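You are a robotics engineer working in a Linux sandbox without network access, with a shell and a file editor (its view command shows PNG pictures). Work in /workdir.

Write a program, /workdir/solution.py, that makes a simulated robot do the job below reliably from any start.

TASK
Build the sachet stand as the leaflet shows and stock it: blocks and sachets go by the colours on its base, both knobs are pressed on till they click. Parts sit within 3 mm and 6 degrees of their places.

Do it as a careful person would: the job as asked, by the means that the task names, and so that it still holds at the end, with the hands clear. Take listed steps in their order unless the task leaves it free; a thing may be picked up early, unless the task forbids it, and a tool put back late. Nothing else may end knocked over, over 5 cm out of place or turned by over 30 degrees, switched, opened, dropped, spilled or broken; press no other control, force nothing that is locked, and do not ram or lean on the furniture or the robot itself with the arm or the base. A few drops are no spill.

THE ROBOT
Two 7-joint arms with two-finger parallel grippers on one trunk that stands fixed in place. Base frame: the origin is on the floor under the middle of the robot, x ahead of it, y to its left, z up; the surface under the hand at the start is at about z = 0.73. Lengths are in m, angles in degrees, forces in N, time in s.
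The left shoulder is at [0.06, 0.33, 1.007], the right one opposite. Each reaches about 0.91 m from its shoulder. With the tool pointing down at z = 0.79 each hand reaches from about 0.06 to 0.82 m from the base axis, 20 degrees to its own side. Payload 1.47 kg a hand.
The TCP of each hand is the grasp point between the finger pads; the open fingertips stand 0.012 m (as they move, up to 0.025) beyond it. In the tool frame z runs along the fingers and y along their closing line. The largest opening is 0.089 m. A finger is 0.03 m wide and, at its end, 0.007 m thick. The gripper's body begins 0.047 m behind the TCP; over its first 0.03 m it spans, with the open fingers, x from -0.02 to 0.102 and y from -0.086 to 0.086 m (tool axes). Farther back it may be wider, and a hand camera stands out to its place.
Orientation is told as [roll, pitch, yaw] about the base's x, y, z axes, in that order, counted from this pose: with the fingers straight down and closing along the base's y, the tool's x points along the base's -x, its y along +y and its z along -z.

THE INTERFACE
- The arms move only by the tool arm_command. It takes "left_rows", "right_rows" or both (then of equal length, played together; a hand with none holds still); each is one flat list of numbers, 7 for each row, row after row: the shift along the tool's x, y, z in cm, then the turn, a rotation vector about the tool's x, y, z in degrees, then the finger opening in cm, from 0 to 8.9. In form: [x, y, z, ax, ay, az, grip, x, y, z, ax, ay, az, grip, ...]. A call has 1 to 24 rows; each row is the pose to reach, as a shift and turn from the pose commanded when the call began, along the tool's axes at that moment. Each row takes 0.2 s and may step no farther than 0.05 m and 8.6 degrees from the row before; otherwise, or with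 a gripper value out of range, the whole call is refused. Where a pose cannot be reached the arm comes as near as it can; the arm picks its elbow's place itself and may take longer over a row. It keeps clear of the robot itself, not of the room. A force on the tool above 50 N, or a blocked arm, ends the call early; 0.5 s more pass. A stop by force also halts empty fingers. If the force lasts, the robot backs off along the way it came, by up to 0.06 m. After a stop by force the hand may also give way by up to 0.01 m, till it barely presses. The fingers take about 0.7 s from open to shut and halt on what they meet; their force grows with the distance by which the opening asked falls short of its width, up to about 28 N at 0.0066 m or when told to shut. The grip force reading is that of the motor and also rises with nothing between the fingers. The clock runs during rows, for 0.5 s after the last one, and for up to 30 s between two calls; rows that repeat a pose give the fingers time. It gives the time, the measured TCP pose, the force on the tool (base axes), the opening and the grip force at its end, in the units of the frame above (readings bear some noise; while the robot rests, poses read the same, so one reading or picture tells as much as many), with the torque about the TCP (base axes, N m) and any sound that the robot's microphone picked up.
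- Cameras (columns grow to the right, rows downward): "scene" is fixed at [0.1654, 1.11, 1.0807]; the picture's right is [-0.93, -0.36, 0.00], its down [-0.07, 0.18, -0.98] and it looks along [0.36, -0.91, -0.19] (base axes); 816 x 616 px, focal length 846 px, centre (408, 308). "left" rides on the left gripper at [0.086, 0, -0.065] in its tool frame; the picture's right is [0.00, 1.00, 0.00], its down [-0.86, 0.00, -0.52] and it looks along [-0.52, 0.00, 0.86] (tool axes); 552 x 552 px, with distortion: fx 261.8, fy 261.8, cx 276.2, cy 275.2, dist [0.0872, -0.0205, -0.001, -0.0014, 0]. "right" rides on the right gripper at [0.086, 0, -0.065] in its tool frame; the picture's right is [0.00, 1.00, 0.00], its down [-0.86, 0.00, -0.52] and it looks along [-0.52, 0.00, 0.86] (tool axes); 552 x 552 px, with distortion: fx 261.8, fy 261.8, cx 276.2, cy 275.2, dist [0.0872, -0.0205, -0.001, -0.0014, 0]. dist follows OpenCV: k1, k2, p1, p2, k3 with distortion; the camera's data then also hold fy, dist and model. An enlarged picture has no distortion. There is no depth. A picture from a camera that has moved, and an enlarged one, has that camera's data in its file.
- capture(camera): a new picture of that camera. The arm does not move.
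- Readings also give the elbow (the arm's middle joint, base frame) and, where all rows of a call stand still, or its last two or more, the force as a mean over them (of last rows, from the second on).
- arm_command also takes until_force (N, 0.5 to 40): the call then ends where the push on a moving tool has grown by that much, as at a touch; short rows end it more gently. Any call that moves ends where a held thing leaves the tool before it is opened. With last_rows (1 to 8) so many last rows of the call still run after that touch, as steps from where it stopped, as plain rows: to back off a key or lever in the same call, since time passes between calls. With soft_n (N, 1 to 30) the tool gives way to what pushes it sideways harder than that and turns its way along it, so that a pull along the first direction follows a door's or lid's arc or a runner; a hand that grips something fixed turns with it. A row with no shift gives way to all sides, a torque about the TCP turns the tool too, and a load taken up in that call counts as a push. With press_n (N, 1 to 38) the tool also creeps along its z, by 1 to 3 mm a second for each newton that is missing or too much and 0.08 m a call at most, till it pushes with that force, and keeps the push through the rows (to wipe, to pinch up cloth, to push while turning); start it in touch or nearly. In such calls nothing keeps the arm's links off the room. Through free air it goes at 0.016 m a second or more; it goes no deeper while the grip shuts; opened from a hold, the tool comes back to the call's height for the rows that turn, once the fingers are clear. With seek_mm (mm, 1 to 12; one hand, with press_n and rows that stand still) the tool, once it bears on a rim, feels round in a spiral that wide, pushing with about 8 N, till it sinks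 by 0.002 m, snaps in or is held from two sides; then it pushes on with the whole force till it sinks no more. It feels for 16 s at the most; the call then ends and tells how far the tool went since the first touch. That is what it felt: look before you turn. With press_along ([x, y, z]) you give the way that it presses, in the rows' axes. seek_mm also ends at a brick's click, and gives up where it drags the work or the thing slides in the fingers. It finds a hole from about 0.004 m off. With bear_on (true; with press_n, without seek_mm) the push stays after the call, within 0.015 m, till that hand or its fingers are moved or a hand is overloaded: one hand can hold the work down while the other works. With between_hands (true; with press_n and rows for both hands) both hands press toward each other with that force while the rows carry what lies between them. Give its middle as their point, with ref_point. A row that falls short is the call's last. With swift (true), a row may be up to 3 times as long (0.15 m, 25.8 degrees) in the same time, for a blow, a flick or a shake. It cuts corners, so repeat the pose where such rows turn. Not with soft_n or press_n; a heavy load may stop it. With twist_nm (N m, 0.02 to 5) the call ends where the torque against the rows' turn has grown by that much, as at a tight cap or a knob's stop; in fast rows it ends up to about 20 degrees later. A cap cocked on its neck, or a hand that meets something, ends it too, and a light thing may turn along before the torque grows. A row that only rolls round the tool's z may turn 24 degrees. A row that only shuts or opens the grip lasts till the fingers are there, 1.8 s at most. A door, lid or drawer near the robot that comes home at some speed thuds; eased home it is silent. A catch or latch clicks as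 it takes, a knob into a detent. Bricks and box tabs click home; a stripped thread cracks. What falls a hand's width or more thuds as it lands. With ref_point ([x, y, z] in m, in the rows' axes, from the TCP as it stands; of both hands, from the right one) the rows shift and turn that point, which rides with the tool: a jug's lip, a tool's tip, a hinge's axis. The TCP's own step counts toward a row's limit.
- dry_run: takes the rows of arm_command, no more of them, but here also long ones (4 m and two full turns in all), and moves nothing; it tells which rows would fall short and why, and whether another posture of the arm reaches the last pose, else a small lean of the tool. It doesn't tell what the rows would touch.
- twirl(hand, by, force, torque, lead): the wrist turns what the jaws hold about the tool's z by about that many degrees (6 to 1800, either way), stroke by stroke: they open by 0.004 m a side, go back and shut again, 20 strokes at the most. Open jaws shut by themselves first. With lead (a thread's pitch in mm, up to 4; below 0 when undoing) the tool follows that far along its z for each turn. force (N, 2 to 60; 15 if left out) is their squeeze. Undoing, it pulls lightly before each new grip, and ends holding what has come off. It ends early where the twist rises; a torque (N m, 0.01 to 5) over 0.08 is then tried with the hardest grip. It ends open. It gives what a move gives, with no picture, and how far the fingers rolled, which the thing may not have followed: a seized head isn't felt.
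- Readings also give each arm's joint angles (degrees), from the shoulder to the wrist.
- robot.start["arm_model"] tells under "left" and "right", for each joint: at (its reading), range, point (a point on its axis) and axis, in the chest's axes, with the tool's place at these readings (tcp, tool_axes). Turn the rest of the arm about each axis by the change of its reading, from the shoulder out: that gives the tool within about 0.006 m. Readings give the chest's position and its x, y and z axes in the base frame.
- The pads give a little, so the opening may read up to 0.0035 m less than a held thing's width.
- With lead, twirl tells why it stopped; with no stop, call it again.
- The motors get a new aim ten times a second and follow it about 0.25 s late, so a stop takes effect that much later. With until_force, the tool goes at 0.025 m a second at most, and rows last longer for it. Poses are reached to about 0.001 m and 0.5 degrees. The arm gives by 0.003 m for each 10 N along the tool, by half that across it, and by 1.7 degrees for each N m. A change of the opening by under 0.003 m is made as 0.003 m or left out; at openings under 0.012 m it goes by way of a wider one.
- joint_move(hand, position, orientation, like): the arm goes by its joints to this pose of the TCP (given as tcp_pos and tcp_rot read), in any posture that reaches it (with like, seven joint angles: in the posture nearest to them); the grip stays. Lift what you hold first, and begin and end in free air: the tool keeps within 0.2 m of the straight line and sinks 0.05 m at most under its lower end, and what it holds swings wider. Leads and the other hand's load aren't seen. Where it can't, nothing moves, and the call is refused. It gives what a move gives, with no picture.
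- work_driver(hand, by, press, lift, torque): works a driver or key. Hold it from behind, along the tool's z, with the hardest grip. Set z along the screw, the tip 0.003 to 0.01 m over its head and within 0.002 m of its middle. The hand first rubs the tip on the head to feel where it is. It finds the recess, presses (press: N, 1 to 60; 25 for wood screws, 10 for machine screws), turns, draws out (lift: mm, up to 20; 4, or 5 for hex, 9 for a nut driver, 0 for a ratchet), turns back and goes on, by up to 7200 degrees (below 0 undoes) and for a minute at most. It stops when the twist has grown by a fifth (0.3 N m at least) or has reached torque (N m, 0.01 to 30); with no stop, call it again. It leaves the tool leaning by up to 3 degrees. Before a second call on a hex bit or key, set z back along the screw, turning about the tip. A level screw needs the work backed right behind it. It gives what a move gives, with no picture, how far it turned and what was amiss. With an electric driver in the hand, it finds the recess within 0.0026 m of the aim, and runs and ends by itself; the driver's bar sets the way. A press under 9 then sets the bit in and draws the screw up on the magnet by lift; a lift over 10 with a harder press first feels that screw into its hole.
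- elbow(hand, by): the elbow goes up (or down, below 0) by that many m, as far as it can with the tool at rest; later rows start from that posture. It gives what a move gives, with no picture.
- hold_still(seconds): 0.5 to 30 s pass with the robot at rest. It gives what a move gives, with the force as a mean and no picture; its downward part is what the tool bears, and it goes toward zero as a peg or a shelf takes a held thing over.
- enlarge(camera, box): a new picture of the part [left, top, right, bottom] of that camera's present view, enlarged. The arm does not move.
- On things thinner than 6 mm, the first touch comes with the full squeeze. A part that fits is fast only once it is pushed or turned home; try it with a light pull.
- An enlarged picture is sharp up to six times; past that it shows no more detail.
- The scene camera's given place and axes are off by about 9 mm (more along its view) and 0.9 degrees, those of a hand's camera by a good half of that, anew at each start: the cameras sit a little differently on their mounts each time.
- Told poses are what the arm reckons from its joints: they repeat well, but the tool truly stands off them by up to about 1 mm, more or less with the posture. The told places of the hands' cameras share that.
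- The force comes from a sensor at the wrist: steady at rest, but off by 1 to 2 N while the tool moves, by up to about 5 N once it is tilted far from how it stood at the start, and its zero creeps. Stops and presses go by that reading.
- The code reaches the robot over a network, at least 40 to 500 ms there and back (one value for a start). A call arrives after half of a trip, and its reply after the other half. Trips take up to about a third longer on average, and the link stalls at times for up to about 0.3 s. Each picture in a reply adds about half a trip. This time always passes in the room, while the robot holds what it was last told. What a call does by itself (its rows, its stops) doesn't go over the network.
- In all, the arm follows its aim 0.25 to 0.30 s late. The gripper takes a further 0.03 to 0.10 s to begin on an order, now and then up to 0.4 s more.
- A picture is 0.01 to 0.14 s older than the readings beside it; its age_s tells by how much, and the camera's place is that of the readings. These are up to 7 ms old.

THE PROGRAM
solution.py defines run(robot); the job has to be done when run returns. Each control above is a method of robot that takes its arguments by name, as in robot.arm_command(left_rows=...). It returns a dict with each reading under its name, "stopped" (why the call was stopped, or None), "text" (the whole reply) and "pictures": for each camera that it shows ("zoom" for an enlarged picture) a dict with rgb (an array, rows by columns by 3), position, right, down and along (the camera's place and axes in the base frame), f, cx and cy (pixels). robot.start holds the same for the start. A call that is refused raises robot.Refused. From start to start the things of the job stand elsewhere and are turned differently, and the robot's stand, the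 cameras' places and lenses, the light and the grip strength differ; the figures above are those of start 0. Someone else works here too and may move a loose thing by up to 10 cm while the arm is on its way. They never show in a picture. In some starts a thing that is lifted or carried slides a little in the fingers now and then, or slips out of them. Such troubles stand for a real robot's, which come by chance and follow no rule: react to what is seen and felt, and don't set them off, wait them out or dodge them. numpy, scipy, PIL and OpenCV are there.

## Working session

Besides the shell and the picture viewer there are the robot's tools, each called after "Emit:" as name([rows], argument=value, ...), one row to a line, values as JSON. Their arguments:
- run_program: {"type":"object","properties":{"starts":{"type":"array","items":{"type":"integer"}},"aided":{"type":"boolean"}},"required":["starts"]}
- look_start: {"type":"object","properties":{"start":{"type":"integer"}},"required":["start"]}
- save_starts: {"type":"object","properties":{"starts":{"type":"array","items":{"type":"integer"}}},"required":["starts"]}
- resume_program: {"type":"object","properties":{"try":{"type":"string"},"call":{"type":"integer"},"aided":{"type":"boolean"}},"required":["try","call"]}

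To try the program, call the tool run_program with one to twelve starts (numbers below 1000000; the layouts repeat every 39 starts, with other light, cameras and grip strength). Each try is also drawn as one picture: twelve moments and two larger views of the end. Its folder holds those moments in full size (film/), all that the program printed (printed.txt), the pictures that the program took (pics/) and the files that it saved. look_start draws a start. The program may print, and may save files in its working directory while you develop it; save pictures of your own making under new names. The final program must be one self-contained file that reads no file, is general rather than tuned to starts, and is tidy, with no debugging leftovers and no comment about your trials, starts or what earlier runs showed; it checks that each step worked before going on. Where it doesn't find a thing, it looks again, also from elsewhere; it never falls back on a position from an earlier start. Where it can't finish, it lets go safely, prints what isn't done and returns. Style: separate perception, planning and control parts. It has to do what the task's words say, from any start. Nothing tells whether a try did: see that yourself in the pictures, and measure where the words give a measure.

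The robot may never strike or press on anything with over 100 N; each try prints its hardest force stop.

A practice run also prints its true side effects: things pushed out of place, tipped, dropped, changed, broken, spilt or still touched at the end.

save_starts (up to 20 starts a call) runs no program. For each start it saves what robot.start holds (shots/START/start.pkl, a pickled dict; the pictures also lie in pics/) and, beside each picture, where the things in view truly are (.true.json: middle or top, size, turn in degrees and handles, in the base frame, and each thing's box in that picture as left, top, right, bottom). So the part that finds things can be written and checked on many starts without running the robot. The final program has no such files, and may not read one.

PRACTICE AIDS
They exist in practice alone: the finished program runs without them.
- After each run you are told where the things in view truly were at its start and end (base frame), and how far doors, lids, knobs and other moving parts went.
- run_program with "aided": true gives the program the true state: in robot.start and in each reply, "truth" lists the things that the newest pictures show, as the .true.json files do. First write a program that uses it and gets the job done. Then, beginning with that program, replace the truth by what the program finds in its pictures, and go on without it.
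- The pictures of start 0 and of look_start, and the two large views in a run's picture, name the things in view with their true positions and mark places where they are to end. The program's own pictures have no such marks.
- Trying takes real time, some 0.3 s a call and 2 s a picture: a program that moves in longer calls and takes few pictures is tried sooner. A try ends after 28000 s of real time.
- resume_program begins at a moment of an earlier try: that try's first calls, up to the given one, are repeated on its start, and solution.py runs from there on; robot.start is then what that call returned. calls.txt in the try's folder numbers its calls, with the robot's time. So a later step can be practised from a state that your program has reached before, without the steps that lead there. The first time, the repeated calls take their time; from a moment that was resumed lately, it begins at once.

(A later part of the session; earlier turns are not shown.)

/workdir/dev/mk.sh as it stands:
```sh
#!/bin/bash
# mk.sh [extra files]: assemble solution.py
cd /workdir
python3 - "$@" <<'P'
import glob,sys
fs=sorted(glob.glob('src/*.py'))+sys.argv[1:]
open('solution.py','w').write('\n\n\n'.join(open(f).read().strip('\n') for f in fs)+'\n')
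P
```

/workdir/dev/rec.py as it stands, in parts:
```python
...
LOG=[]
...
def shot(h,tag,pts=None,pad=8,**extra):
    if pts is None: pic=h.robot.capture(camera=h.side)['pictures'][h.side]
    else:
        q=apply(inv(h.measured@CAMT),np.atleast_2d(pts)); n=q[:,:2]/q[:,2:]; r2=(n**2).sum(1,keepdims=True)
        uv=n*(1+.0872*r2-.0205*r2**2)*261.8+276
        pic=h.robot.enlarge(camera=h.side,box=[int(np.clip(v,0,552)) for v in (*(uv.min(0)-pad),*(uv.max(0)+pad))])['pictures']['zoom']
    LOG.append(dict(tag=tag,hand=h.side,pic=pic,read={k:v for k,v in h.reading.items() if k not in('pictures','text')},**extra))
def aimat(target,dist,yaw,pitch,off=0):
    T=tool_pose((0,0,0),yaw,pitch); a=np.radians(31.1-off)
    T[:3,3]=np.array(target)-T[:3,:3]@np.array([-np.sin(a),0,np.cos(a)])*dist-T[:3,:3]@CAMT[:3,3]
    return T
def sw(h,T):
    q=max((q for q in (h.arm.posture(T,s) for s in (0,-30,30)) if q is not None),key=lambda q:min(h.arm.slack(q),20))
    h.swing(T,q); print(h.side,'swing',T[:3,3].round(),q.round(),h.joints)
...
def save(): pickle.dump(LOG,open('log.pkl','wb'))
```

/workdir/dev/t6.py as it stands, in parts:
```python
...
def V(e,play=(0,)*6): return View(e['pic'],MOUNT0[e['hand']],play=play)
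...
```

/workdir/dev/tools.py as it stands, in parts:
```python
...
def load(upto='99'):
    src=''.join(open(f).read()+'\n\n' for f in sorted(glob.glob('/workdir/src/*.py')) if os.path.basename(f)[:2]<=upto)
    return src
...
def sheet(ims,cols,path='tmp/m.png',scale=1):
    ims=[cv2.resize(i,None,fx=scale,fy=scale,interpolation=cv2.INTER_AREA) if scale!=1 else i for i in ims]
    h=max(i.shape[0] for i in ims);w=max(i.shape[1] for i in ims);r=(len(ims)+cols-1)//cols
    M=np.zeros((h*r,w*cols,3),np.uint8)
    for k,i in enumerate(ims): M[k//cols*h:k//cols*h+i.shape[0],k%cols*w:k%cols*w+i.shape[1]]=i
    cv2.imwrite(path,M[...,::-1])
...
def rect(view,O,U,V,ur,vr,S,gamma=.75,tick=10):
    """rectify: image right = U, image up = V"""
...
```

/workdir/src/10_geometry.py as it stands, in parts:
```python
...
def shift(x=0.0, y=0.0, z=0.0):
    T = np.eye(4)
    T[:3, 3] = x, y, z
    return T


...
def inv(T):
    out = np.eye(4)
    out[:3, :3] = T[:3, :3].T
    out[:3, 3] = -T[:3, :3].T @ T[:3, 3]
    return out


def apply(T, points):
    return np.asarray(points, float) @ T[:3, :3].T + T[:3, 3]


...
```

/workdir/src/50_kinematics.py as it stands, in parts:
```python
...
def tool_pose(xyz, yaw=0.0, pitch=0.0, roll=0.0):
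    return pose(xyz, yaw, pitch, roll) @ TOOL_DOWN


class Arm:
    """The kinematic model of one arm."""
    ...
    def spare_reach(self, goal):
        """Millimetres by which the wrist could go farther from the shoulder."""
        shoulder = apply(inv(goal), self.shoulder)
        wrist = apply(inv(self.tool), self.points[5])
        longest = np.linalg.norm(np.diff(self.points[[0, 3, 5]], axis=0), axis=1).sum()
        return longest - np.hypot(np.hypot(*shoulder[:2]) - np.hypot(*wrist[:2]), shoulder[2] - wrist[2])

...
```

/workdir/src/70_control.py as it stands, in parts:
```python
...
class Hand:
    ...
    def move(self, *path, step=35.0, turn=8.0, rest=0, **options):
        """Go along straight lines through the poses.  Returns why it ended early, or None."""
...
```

View /workdir/tmp/m.png

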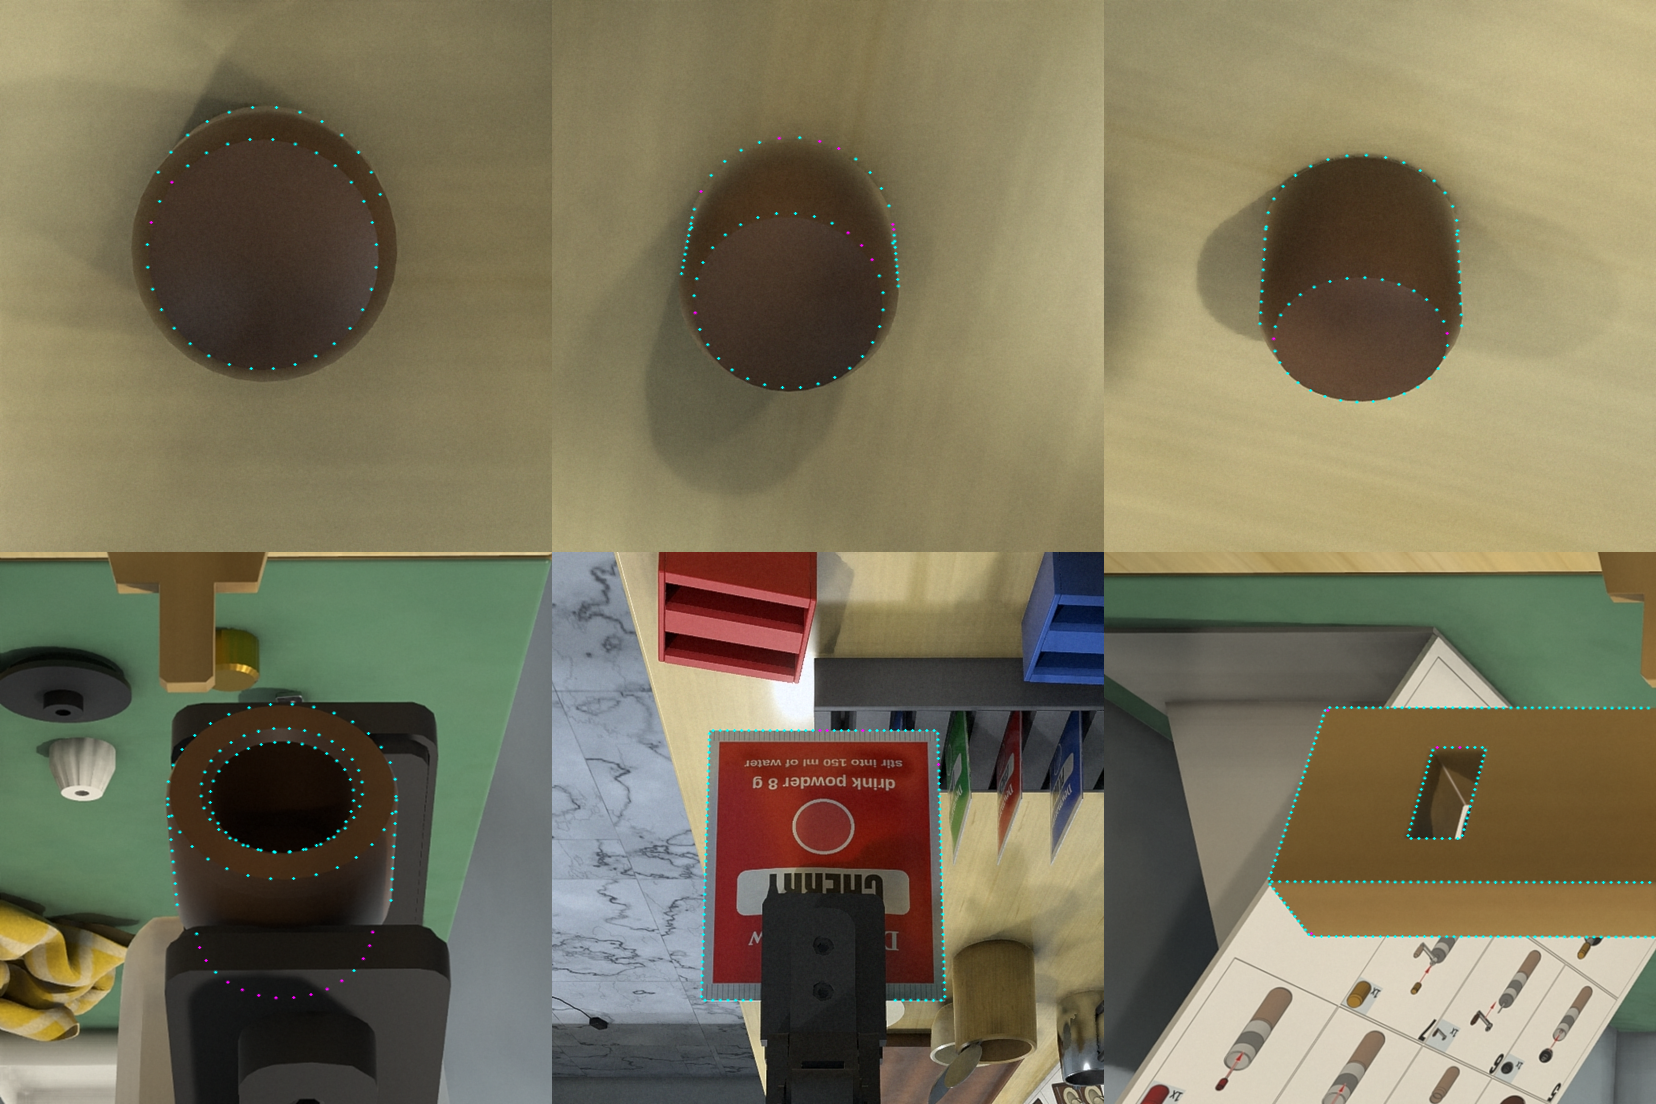

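```bash
cd /workdir; cat > dev/t8.py <<'E'
from tools import *
Z=[]
for s in range(39):
    d=pickle.load(open(f'shots/{s}/start.pkl','rb'))
    Z.append(np.r_[d['left_tcp_pos'],d['right_tcp_pos'],d['left_tcp_rot'],d['right_tcp_rot']])
Z=np.array(Z);print(Z.min(0),Z.max(0),sep='\n')
d=pickle.load(open('shots/0/start.pkl','rb'))
a=Arm(d['arm_model']['right'],shift(0,0,1007)); print(a.low,a.high,a.shoulder,apply(inv(a.tool),a.points[5]))
for z in (760,820,860,900,940,1000): print(z,[round(a.spare_reach(tool_pose((60+700,-330,z),180,p))+700) for p in (0,2,5,10,20,30,40)])
print(sorted(d.keys()))
E
python3 dev/t8.py
cat > dev/e7.py <<'E'
def run(robot):
  try:
    H=[Hand(robot,'left'),Hand(robot,'right')]
    for h in H:
        T=h.aim.copy(); T[2,3]=max(T[2,3],1040); h.move(T)
    H[1].reading=H[0].reading=H[1].reading
    for h,sg in zip(H,(1,-1)):
        sw(h,aimat((600,sg*210,730),440,180,25,6))
    for h in H:
        h.reading=H[1].reading
        shot(h,'survey')
    LOG.append(dict(tag='truth',truth=robot.start.get('truth')))
  finally: save()
E
dev/mk.sh dev/rec.py dev/e7.py
```

```text
[ 0.38  0.04  0.97  0.29 -0.67  0.97 -0.1  -0.2  -0.2  -0.2  -0.2  -0.2 ]
[ 0.56  0.63  1.07  0.6  -0.08  1.08  0.2   0.1   0.2   0.3   0.1   0.2 ]
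[-175. -116. -175.   -3. -175.  -95. -175.] [175. 118. 175. 181. 175. 178. 175.] [  60. -330. 1007.] [  64.9   -39.62 -246.82]
760 [725, 733, 746, 766, 803, 833, 854]
820 [722, 731, 744, 765, 804, 838, 863]
860 [717, 726, 739, 761, 801, 837, 866]
900 [709, 718, 732, 754, 796, 833, 864]
940 [699, 708, 722, 744, 787, 827, 860]
1000 [680, 689, 703, 725, 769, 811, 848]
['arm_model', 'chest axes', 'chest position', 'left_elbow', 'left_grasp_force', 'left_grip_width', 'left_joint angles', 'left_tcp_pos', 'left_tcp_rot', 'left_wrist_force', 'left_wrist_torque', 'pictures', 'right_elbow', 'right_grasp_force', 'right_grip_width', 'right_joint angles', 'right_tcp_pos', 'right_tcp_rot', 'right_wrist_force', 'right_wrist_torque', 'stopped', 'text', 'time']
```

Emit:
run_program(starts=[1,2,5,8,10,13])

```text
start 1: the program ran to its end; ended at 11 s after 6 calls; force stops 0; side effects: none; picture: runs/010_start1/film.png
truly, at the start (base frame, m): stand base middle [0.668, -0.114, 0.738], turned -91.0 degrees; end board middle [0.577, 0.122, 0.816], turned 0.0 degrees; side rail middle [0.645, 0.198, 0.755], turned 0.0 degrees; end board middle [0.713, 0.122, 0.816], turned 0.0 degrees; side rail middle [0.645, 0.16, 0.755], turned 0.0 degrees; top bar middle [0.537, -0.077, 0.736], turned 110.0 degrees; drinks sign middle [0.645, 0.084, 0.758], turned 0.0 degrees; sachet block middle [0.818, -0.205, 0.748], turned 83.0 degrees; lime sachet middle [0.63, -0.385, 0.775], turned -90.0 degrees; lime sachet middle [0.732, -0.385, 0.775], turned -90.0 degrees; sachet block middle [0.513, -0.263, 0.748], turned -133.0 degrees; cherry sachet middle [0.559, -0.385, 0.775], turned -90.0 degrees; cherry sachet middle [0.661, -0.385, 0.775], turned -90.0 degrees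; sachet block middle [0.651, -0.295, 0.748], turned 10.0 degrees; plum sachet middle [0.593, -0.385, 0.775], turned -90.0 degrees; plum sachet middle [0.695, -0.385, 0.775], turned -90.0 degrees
truly, at the end (base frame, m): stand base middle [0.668, -0.114, 0.738], turned -91.0 degrees; end board middle [0.577, 0.122, 0.816], turned 0.0 degrees; side rail middle [0.645, 0.198, 0.755], turned 0.0 degrees; end board middle [0.713, 0.122, 0.816], turned 0.0 degrees; side rail middle [0.645, 0.16, 0.755], turned 0.0 degrees; top bar middle [0.537, -0.077, 0.736], turned 110.0 degrees; drinks sign middle [0.645, 0.084, 0.758], turned 0.0 degrees; sachet block middle [0.818, -0.205, 0.748], turned 83.0 degrees; lime sachet middle [0.63, -0.385, 0.775], turned -90.0 degrees; lime sachet middle [0.732, -0.385, 0.775], turned -90.0 degrees; sachet block middle [0.513, -0.263, 0.748], turned -133.0 degrees; cherry sachet middle [0.559, -0.385, 0.775], turned -90.0 degrees; cherry sachet middle [0.661, -0.385, 0.775], turned -90.0 degrees; sachet block middle [0.651, -0.295, 0.748], turned 10.0 degrees; plum sachet middle [0.593, -0.385, 0.775], turned -90.0 degrees; plum sachet middle [0.695, -0.385, 0.775], turned -90.0 degrees
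left swing [ 550.  210. 1075.] [ 17. -13.  -0. 122.  -9.  48.  21.] [ 14.  -12.8   1.9 121.2  -8.5  47.9  20.3]
right swing [ 550. -210. 1075.] [ 17. -13.  -0. 122.  -9.  48.  21.] [ 17.6 -12.9  -1.4 121.4  -9.4  47.9  20.8]

start 2: the program ran to its end; ended at 8 s after 6 calls; force stops 0; side effects: none; picture: runs/010_start2/film.png
truly, at the start (base frame, m): stand base middle [0.688, -0.098, 0.738], turned -96.0 degrees; end board middle [0.577, 0.122, 0.816], turned 0.0 degrees; side rail middle [0.645, 0.198, 0.755], turned 0.0 degrees; end board middle [0.713, 0.122, 0.816], turned 0.0 degrees; side rail middle [0.645, 0.16, 0.755], turned 0.0 degrees; top bar middle [0.498, -0.097, 0.736], turned 90.0 degrees; drinks sign middle [0.645, 0.084, 0.758], turned 0.0 degrees; sachet block middle [0.749, -0.292, 0.748], turned -170.0 degrees; lime sachet middle [0.63, -0.385, 0.775], turned -90.0 degrees; lime sachet middle [0.732, -0.385, 0.775], turned -90.0 degrees; sachet block middle [0.505, -0.288, 0.748], turned -158.0 degrees; cherry sachet middle [0.559, -0.385, 0.775], turned -90.0 degrees; cherry sachet middle [0.661, -0.385, 0.775], turned -90.0 degrees; sachet block middle [0.636, -0.3, 0.748], turned -6.0 degrees; plum sachet middle [0.593, -0.385, 0.775], turned -90.0 degrees; plum sachet middle [0.695, -0.385, 0.775], turned -90.0 degrees
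truly, at the end (base frame, m): stand base middle [0.688, -0.098, 0.738], turned -96.0 degrees; end board middle [0.577, 0.122, 0.816], turned 0.0 degrees; side rail middle [0.645, 0.198, 0.755], turned 0.0 degrees; end board middle [0.713, 0.122, 0.816], turned 0.0 degrees; side rail middle [0.645, 0.16, 0.755], turned 0.0 degrees; top bar middle [0.498, -0.097, 0.736], turned 90.0 degrees; drinks sign middle [0.645, 0.084, 0.758], turned 0.0 degrees; sachet block middle [0.749, -0.292, 0.748], turned -170.0 degrees; lime sachet middle [0.63, -0.385, 0.775], turned -90.0 degrees; lime sachet middle [0.732, -0.385, 0.775], turned -90.0 degrees; sachet block middle [0.505, -0.288, 0.748], turned -158.0 degrees; cherry sachet middle [0.559, -0.385, 0.775], turned -90.0 degrees; cherry sachet middle [0.661, -0.385, 0.775], turned -90.0 degrees; sachet block middle [0.636, -0.3, 0.748], turned -6.0 degrees; plum sachet middle [0.593, -0.385, 0.775], turned -90.0 degrees; plum sachet middle [0.695, -0.385, 0.775], turned -90.0 degrees
left swing [ 550.  210. 1075.] [ 17. -13.  -0. 122.  -9.  48.  21.] [ 12.9 -13.    3.  121.5  -8.1  47.7  20.3]
right swing [ 550. -210. 1075.] [ 17. -13.  -0. 122.  -9.  48.  21.] [ 13.7 -13.    2.3 121.7  -8.7  47.4  20.6]

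start 5: the program ran to its end; ended at 10 s after 6 calls; force stops 0; side effects: none; picture: runs/010_start5/film.png
truly, at the start (base frame, m): stand base middle [0.677, -0.032, 0.738], turned -92.0 degrees; end board middle [0.627, 0.172, 0.816], turned 0.0 degrees; side rail middle [0.695, 0.248, 0.755], turned 0.0 degrees; end board middle [0.763, 0.172, 0.816], turned 0.0 degrees; side rail middle [0.695, 0.21, 0.755], turned 0.0 degrees; top bar middle [0.576, -0.027, 0.736], turned -88.0 degrees; drinks sign middle [0.695, 0.134, 0.758], turned 0.0 degrees; sachet block middle [0.774, -0.223, 0.748], turned 103.0 degrees; lime sachet middle [0.68, -0.335, 0.775], turned -90.0 degrees; lime sachet middle [0.782, -0.335, 0.775], turned -90.0 degrees; sachet block middle [0.565, -0.234, 0.748], turned -114.0 degrees; cherry sachet middle [0.609, -0.335, 0.775], turned -90.0 degrees; cherry sachet middle [0.711, -0.335, 0.775], turned -90.0 degrees; sachet block middle [0.665, -0.24, 0.748], turned -175.0 degrees; plum sachet middle [0.643, -0.335, 0.775], turned -90.0 degrees; plum sachet middle [0.745, -0.335, 0.775], turned -90.0 degrees
truly, at the end (base frame, m): stand base middle [0.677, -0.032, 0.738], turned -92.0 degrees; end board middle [0.627, 0.172, 0.816], turned 0.0 degrees; side rail middle [0.695, 0.248, 0.755], turned 0.0 degrees; end board middle [0.763, 0.172, 0.816], turned 0.0 degrees; side rail middle [0.695, 0.21, 0.755], turned 0.0 degrees; top bar middle [0.576, -0.027, 0.736], turned -88.0 degrees; drinks sign middle [0.695, 0.134, 0.758], turned 0.0 degrees; sachet block middle [0.774, -0.223, 0.748], turned 103.0 degrees; lime sachet middle [0.68, -0.335, 0.775], turned -90.0 degrees; lime sachet middle [0.782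, -0.335, 0.775], turned -90.0 degrees; sachet block middle [0.565, -0.234, 0.748], turned -114.0 degrees; cherry sachet middle [0.609, -0.335, 0.775], turned -90.0 degrees; cherry sachet middle [0.711, -0.335, 0.775], turned -90.0 degrees; sachet block middle [0.665, -0.24, 0.748], turned -175.0 degrees; plum sachet middle [0.643, -0.335, 0.775], turned -90.0 degrees; plum sachet middle [0.745, -0.335, 0.775], turned -90.0 degrees
left swing [ 550.  210. 1075.] [ 17. -13.  -0. 122.  -9.  48.  21.] [ 16.8 -12.8  -0.6 121.5  -9.3  47.8  20.9]
right swing [ 550. -210. 1075.] [ 17. -13.  -0. 122.  -9.  48.  21.] [ 1.620e+01 -1.310e+01 -1.000e-01  1.218e+02 -9.200e+00  4.740e+01
  2.120e+01]

start 8: the program ran to its end; ended at 11 s after 6 calls; force stops 0; side effects: none; picture: runs/010_start8/film.png
truly, at the start (base frame, m): stand base middle [0.543, 0.088, 0.738], turned -90.0 degrees; end board middle [0.477, 0.322, 0.816], turned 0.0 degrees; side rail middle [0.545, 0.398, 0.755], turned 0.0 degrees; end board middle [0.613, 0.322, 0.816], turned 0.0 degrees; side rail middle [0.545, 0.36, 0.755], turned 0.0 degrees; top bar middle [0.446, 0.023, 0.736], turned -91.0 degrees; drinks sign middle [0.545, 0.284, 0.758], turned 0.0 degrees; sachet block middle [0.704, -0.107, 0.748], turned 117.0 degrees; lime sachet middle [0.53, -0.185, 0.775], turned -90.0 degrees; lime sachet middle [0.632, -0.185, 0.775], turned -90.0 degrees; sachet block middle [0.38, -0.062, 0.748], turned 82.0 degrees; cherry sachet middle [0.459, -0.185, 0.775], turned -90.0 degrees; cherry sachet middle [0.561, -0.185, 0.775], turned -90.0 degrees; sachet block middle [0.554, -0.087, 0.748], turned -8.0 degrees; plum sachet middle [0.493, -0.185, 0.775], turned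 -90.0 degrees; plum sachet middle [0.595, -0.185, 0.775], turned -90.0 degrees
truly, at the end (base frame, m): stand base middle [0.543, 0.088, 0.738], turned -90.0 degrees; end board middle [0.477, 0.322, 0.816], turned 0.0 degrees; side rail middle [0.545, 0.398, 0.755], turned 0.0 degrees; end board middle [0.613, 0.322, 0.816], turned 0.0 degrees; side rail middle [0.545, 0.36, 0.755], turned 0.0 degrees; top bar middle [0.446, 0.023, 0.736], turned -91.0 degrees; drinks sign middle [0.545, 0.284, 0.758], turned 0.0 degrees; sachet block middle [0.704, -0.107, 0.748], turned 117.0 degrees; lime sachet middle [0.53, -0.185, 0.775], turned -90.0 degrees; lime sachet middle [0.632, -0.185, 0.775], turned -90.0 degrees; sachet block middle [0.38, -0.062, 0.748], turned 82.0 degrees; cherry sachet middle [0.459, -0.185, 0.775], turned -90.0 degrees; cherry sachet middle [0.561, -0.185, 0.775], turned -90.0 degrees; sachet block middle [0.554, -0.087, 0.748], turned -8.0 degrees; plum sachet middle [0.493, -0.185, 0.775], turned -90.0 degrees; plum sachet middle [0.595, -0.185, 0.775], turned -90.0 degrees
left swing [ 550.  210. 1075.] [ 17. -13.  -0. 122.  -9.  48.  21.] [ 13.7 -13.    2.3 121.6  -8.4  47.5  20.5]
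right swing [ 550. -210. 1075.] [ 17. -13.  -0. 122.  -9.  48.  21.] [ 18.6 -12.9  -2.2 121.5 -10.   47.8  21.7]

start 10: the program ran to its end; ended at 11 s after 6 calls; force stops 0; side effects: none; picture: runs/010_start10/film.png
truly, at the start (base frame, m): stand base middle [0.67, 0.013, 0.738], turned -109.0 degrees; end board middle [0.577, 0.222, 0.816], turned 0.0 degrees; side rail middle [0.645, 0.298, 0.755], turned 0.0 degrees; end board middle [0.713, 0.222, 0.816], turned 0.0 degrees; side rail middle [0.645, 0.26, 0.755], turned 0.0 degrees; top bar middle [0.505, 0.023, 0.736], turned -99.0 degrees; drinks sign middle [0.645, 0.184, 0.758], turned 0.0 degrees; sachet block middle [0.856, -0.156, 0.748], turned -79.0 degrees; lime sachet middle [0.63, -0.285, 0.775], turned -90.0 degrees; lime sachet middle [0.732, -0.285, 0.775], turned -90.0 degrees; sachet block middle [0.552, -0.17, 0.748], turned -176.0 degrees; cherry sachet middle [0.559, -0.285, 0.775], turned -90.0 degrees; cherry sachet middle [0.661, -0.285, 0.775], turned -90.0 degrees; sachet block middle [0.757, -0.173, 0.748], turned 8.0 degrees; plum sachet middle [0.593, -0.285, 0.775], turned -90.0 degrees; plum sachet middle [0.695, -0.285, 0.775], turned -90.0 degrees
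truly, at the end (base frame, m): stand base middle [0.67, 0.013, 0.738], turned -109.0 degrees; end board middle [0.577, 0.222, 0.816], turned 0.0 degrees; side rail middle [0.645, 0.298, 0.755], turned 0.0 degrees; end board middle [0.713, 0.222, 0.816], turned 0.0 degrees; side rail middle [0.645, 0.26, 0.755], turned 0.0 degrees; top bar middle [0.505, 0.023, 0.736], turned -99.0 degrees; drinks sign middle [0.645, 0.184, 0.758], turned 0.0 degrees; sachet block middle [0.856, -0.156, 0.748], turned -79.0 degrees; lime sachet middle [0.63, -0.285, 0.775], turned -90.0 degrees; lime sachet middle [0.732, -0.285, 0.775], turned -90.0 degrees; sachet block middle [0.552, -0.17, 0.748], turned -176.0 degrees; cherry sachet middle [0.559, -0.285, 0.775], turned -90.0 degrees; cherry sachet middle [0.661, -0.285, 0.775], turned -90.0 degrees; sachet block middle [0.757, -0.173, 0.748], turned 8.0 degrees; plum sachet middle [0.593, -0.285, 0.775], turned -90.0 degrees; plum sachet middle [0.695, -0.285, 0.775], turned -90.0 degrees
left swing [ 550.  210. 1075.] [ 17. -13.  -0. 122.  -9.  48.  21.] [ 15.  -12.8   1.  121.3  -8.6  47.9  20.3]
right swing [ 550. -210. 1075.] [ 17. -13.  -0. 122.  -9.  48.  21.] [ 15.7 -12.9   0.3 121.3  -8.8  48.   20.4]

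start 13: the program ran to its end; ended at 10 s after 6 calls; force stops 0; side effects: none; picture: runs/010_start13/film.png
truly, at the start (base frame, m): stand base middle [0.703, 0.034, 0.738], turned -92.0 degrees; end board middle [0.577, 0.272, 0.816], turned 0.0 degrees; side rail middle [0.645, 0.348, 0.755], turned 0.0 degrees; end board middle [0.713, 0.272, 0.816], turned 0.0 degrees; side rail middle [0.645, 0.31, 0.755], turned 0.0 degrees; top bar middle [0.538, 0.061, 0.736], turned -77.0 degrees; drinks sign middle [0.645, 0.234, 0.758], turned 0.0 degrees; sachet block middle [0.814, -0.104, 0.748], turned 75.0 degrees; lime sachet middle [0.63, -0.235, 0.775], turned -90.0 degrees; lime sachet middle [0.732, -0.235, 0.775], turned -90.0 degrees; sachet block middle [0.509, -0.139, 0.748], turned -93.0 degrees; cherry sachet middle [0.559, -0.235, 0.775], turned -90.0 degrees; cherry sachet middle [0.661, -0.235, 0.775], turned -90.0 degrees; sachet block middle [0.697, -0.146, 0.748], turned -5.0 degrees; plum sachet middle [0.593, -0.235, 0.775], turned -90.0 degrees; plum sachet middle [0.695, -0.235, 0.775], turned -90.0 degrees
truly, at the end (base frame, m): stand base middle [0.703, 0.034, 0.738], turned -92.0 degrees; end board middle [0.577, 0.272, 0.816], turned 0.0 degrees; side rail middle [0.645, 0.348, 0.755], turned 0.0 degrees; end board middle [0.713, 0.272, 0.816], turned 0.0 degrees; side rail middle [0.645, 0.31, 0.755], turned 0.0 degrees; top bar middle [0.538, 0.061, 0.736], turned -77.0 degrees; drinks sign middle [0.645, 0.234, 0.758], turned 0.0 degrees; sachet block middle [0.814, -0.104, 0.748], turned 75.0 degrees; lime sachet middle [0.63, -0.235, 0.775], turned -90.0 degrees; lime sachet middle [0.732,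 -0.235, 0.775], turned -90.0 degrees; sachet block middle [0.509, -0.139, 0.748], turned -93.0 degrees; cherry sachet middle [0.559, -0.235, 0.775], turned -90.0 degrees; cherry sachet middle [0.661, -0.235, 0.775], turned -90.0 degrees; sachet block middle [0.697, -0.146, 0.748], turned -5.0 degrees; plum sachet middle [0.593, -0.235, 0.775], turned -90.0 degrees; plum sachet middle [0.695, -0.235, 0.775], turned -90.0 degrees
left swing [ 550.  210. 1075.] [ 17. -13.  -0. 122.  -9.  48.  21.] [ 14.5 -12.9   1.6 121.4  -8.7  47.9  20.7]
right swing [ 550. -210. 1075.] [ 17. -13.  -0. 122.  -9.  48.  21.] [ 18.8 -12.9  -2.5 121.4  -9.9  48.   21.3]
```

```bash
cd /workdir; cat > dev/t8.py <<'E'
from tools import *
ims=[]
for s in (1,2,5,8,10,13):
    log=pickle.load(open(f'runs/010_start{s}/log.pkl','rb'))
    ims+=[np.ascontiguousarray(e['pic']['rgb']) for e in log if e['tag']=='survey']
sheet(ims,4)
E
python3 dev/t8.py
```

```text
(no output)
```

View /workdir/tmp/m.png

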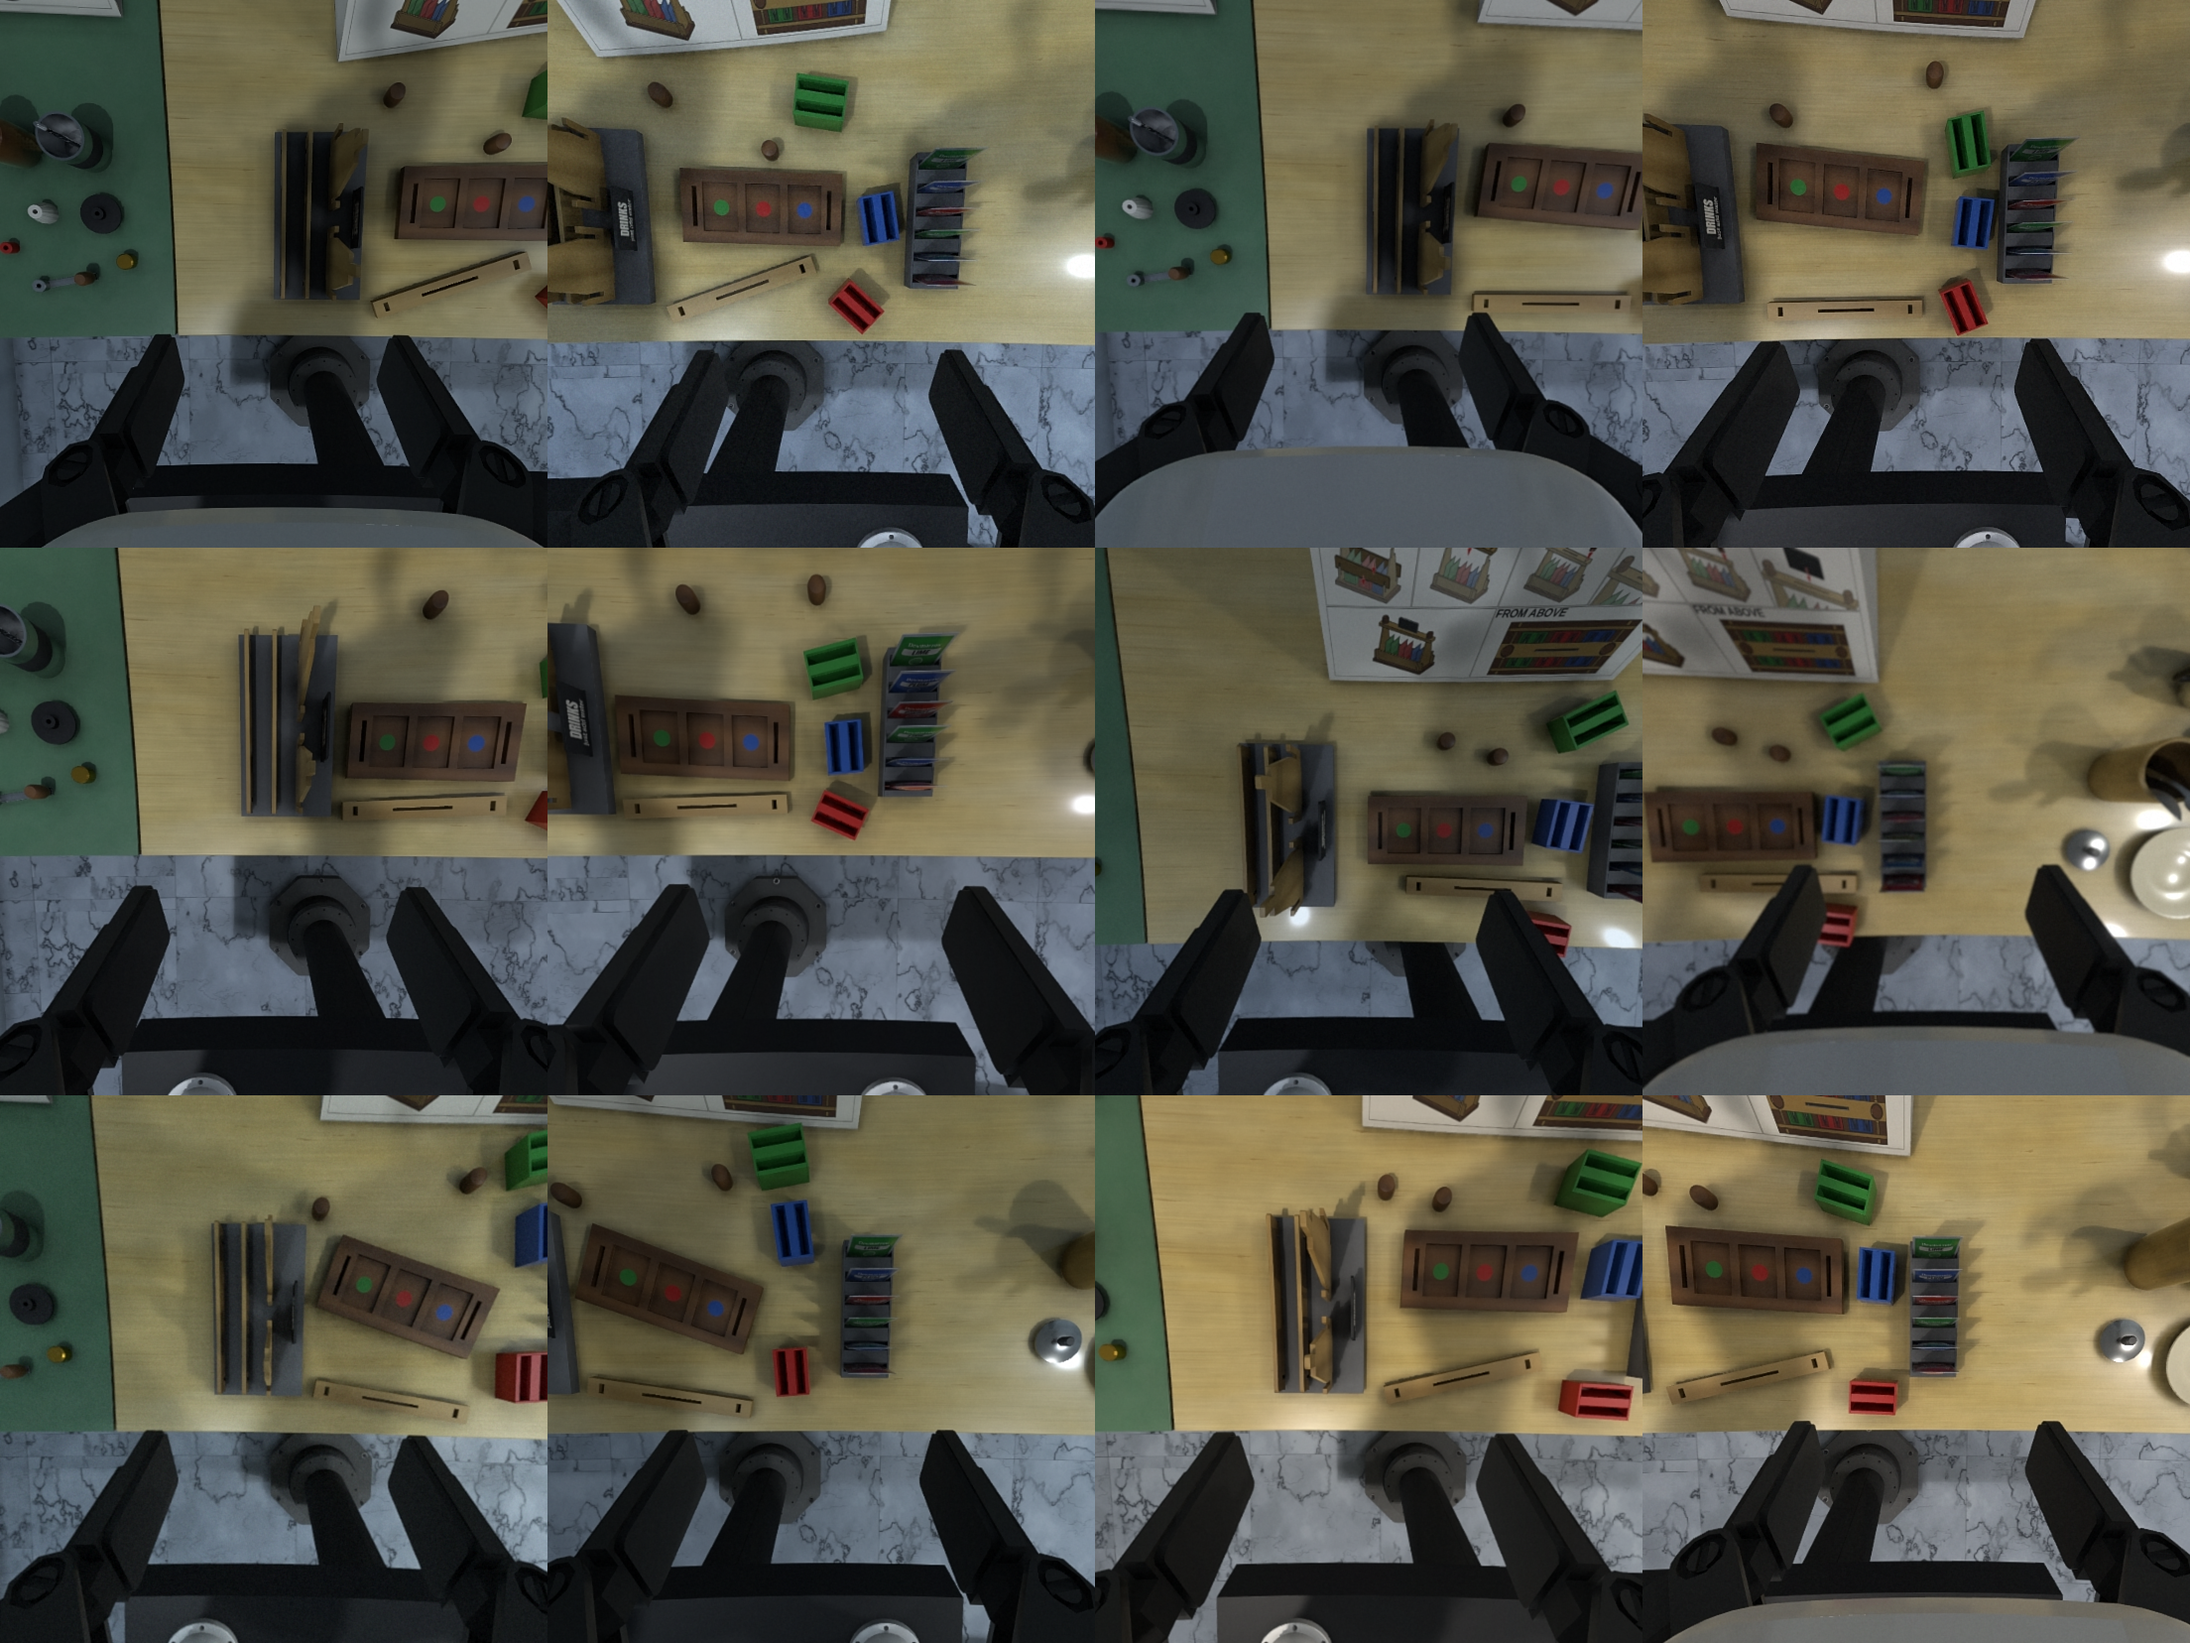

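```bash
cd /workdir; cat > dev/t8.py <<'E'
from t6 import *
ims=[]
for tag in ('grip90_6','grip90_50','grip90_88.8','grip180_20'):
    e=[e for e in log if e['tag']==tag][0]; T=e['other']
    U=T[:3,1] if '90' in tag else T[:3,0]
    ims.append(rect(V(e),T[:3,3],U,-T[:3,2],(-20,110) if '90' in tag else (-70,115),(-30,130),4,.55))
sheet(ims,4,scale=.75)
E
python3 dev/t8.py
```

```text
(no output)
```

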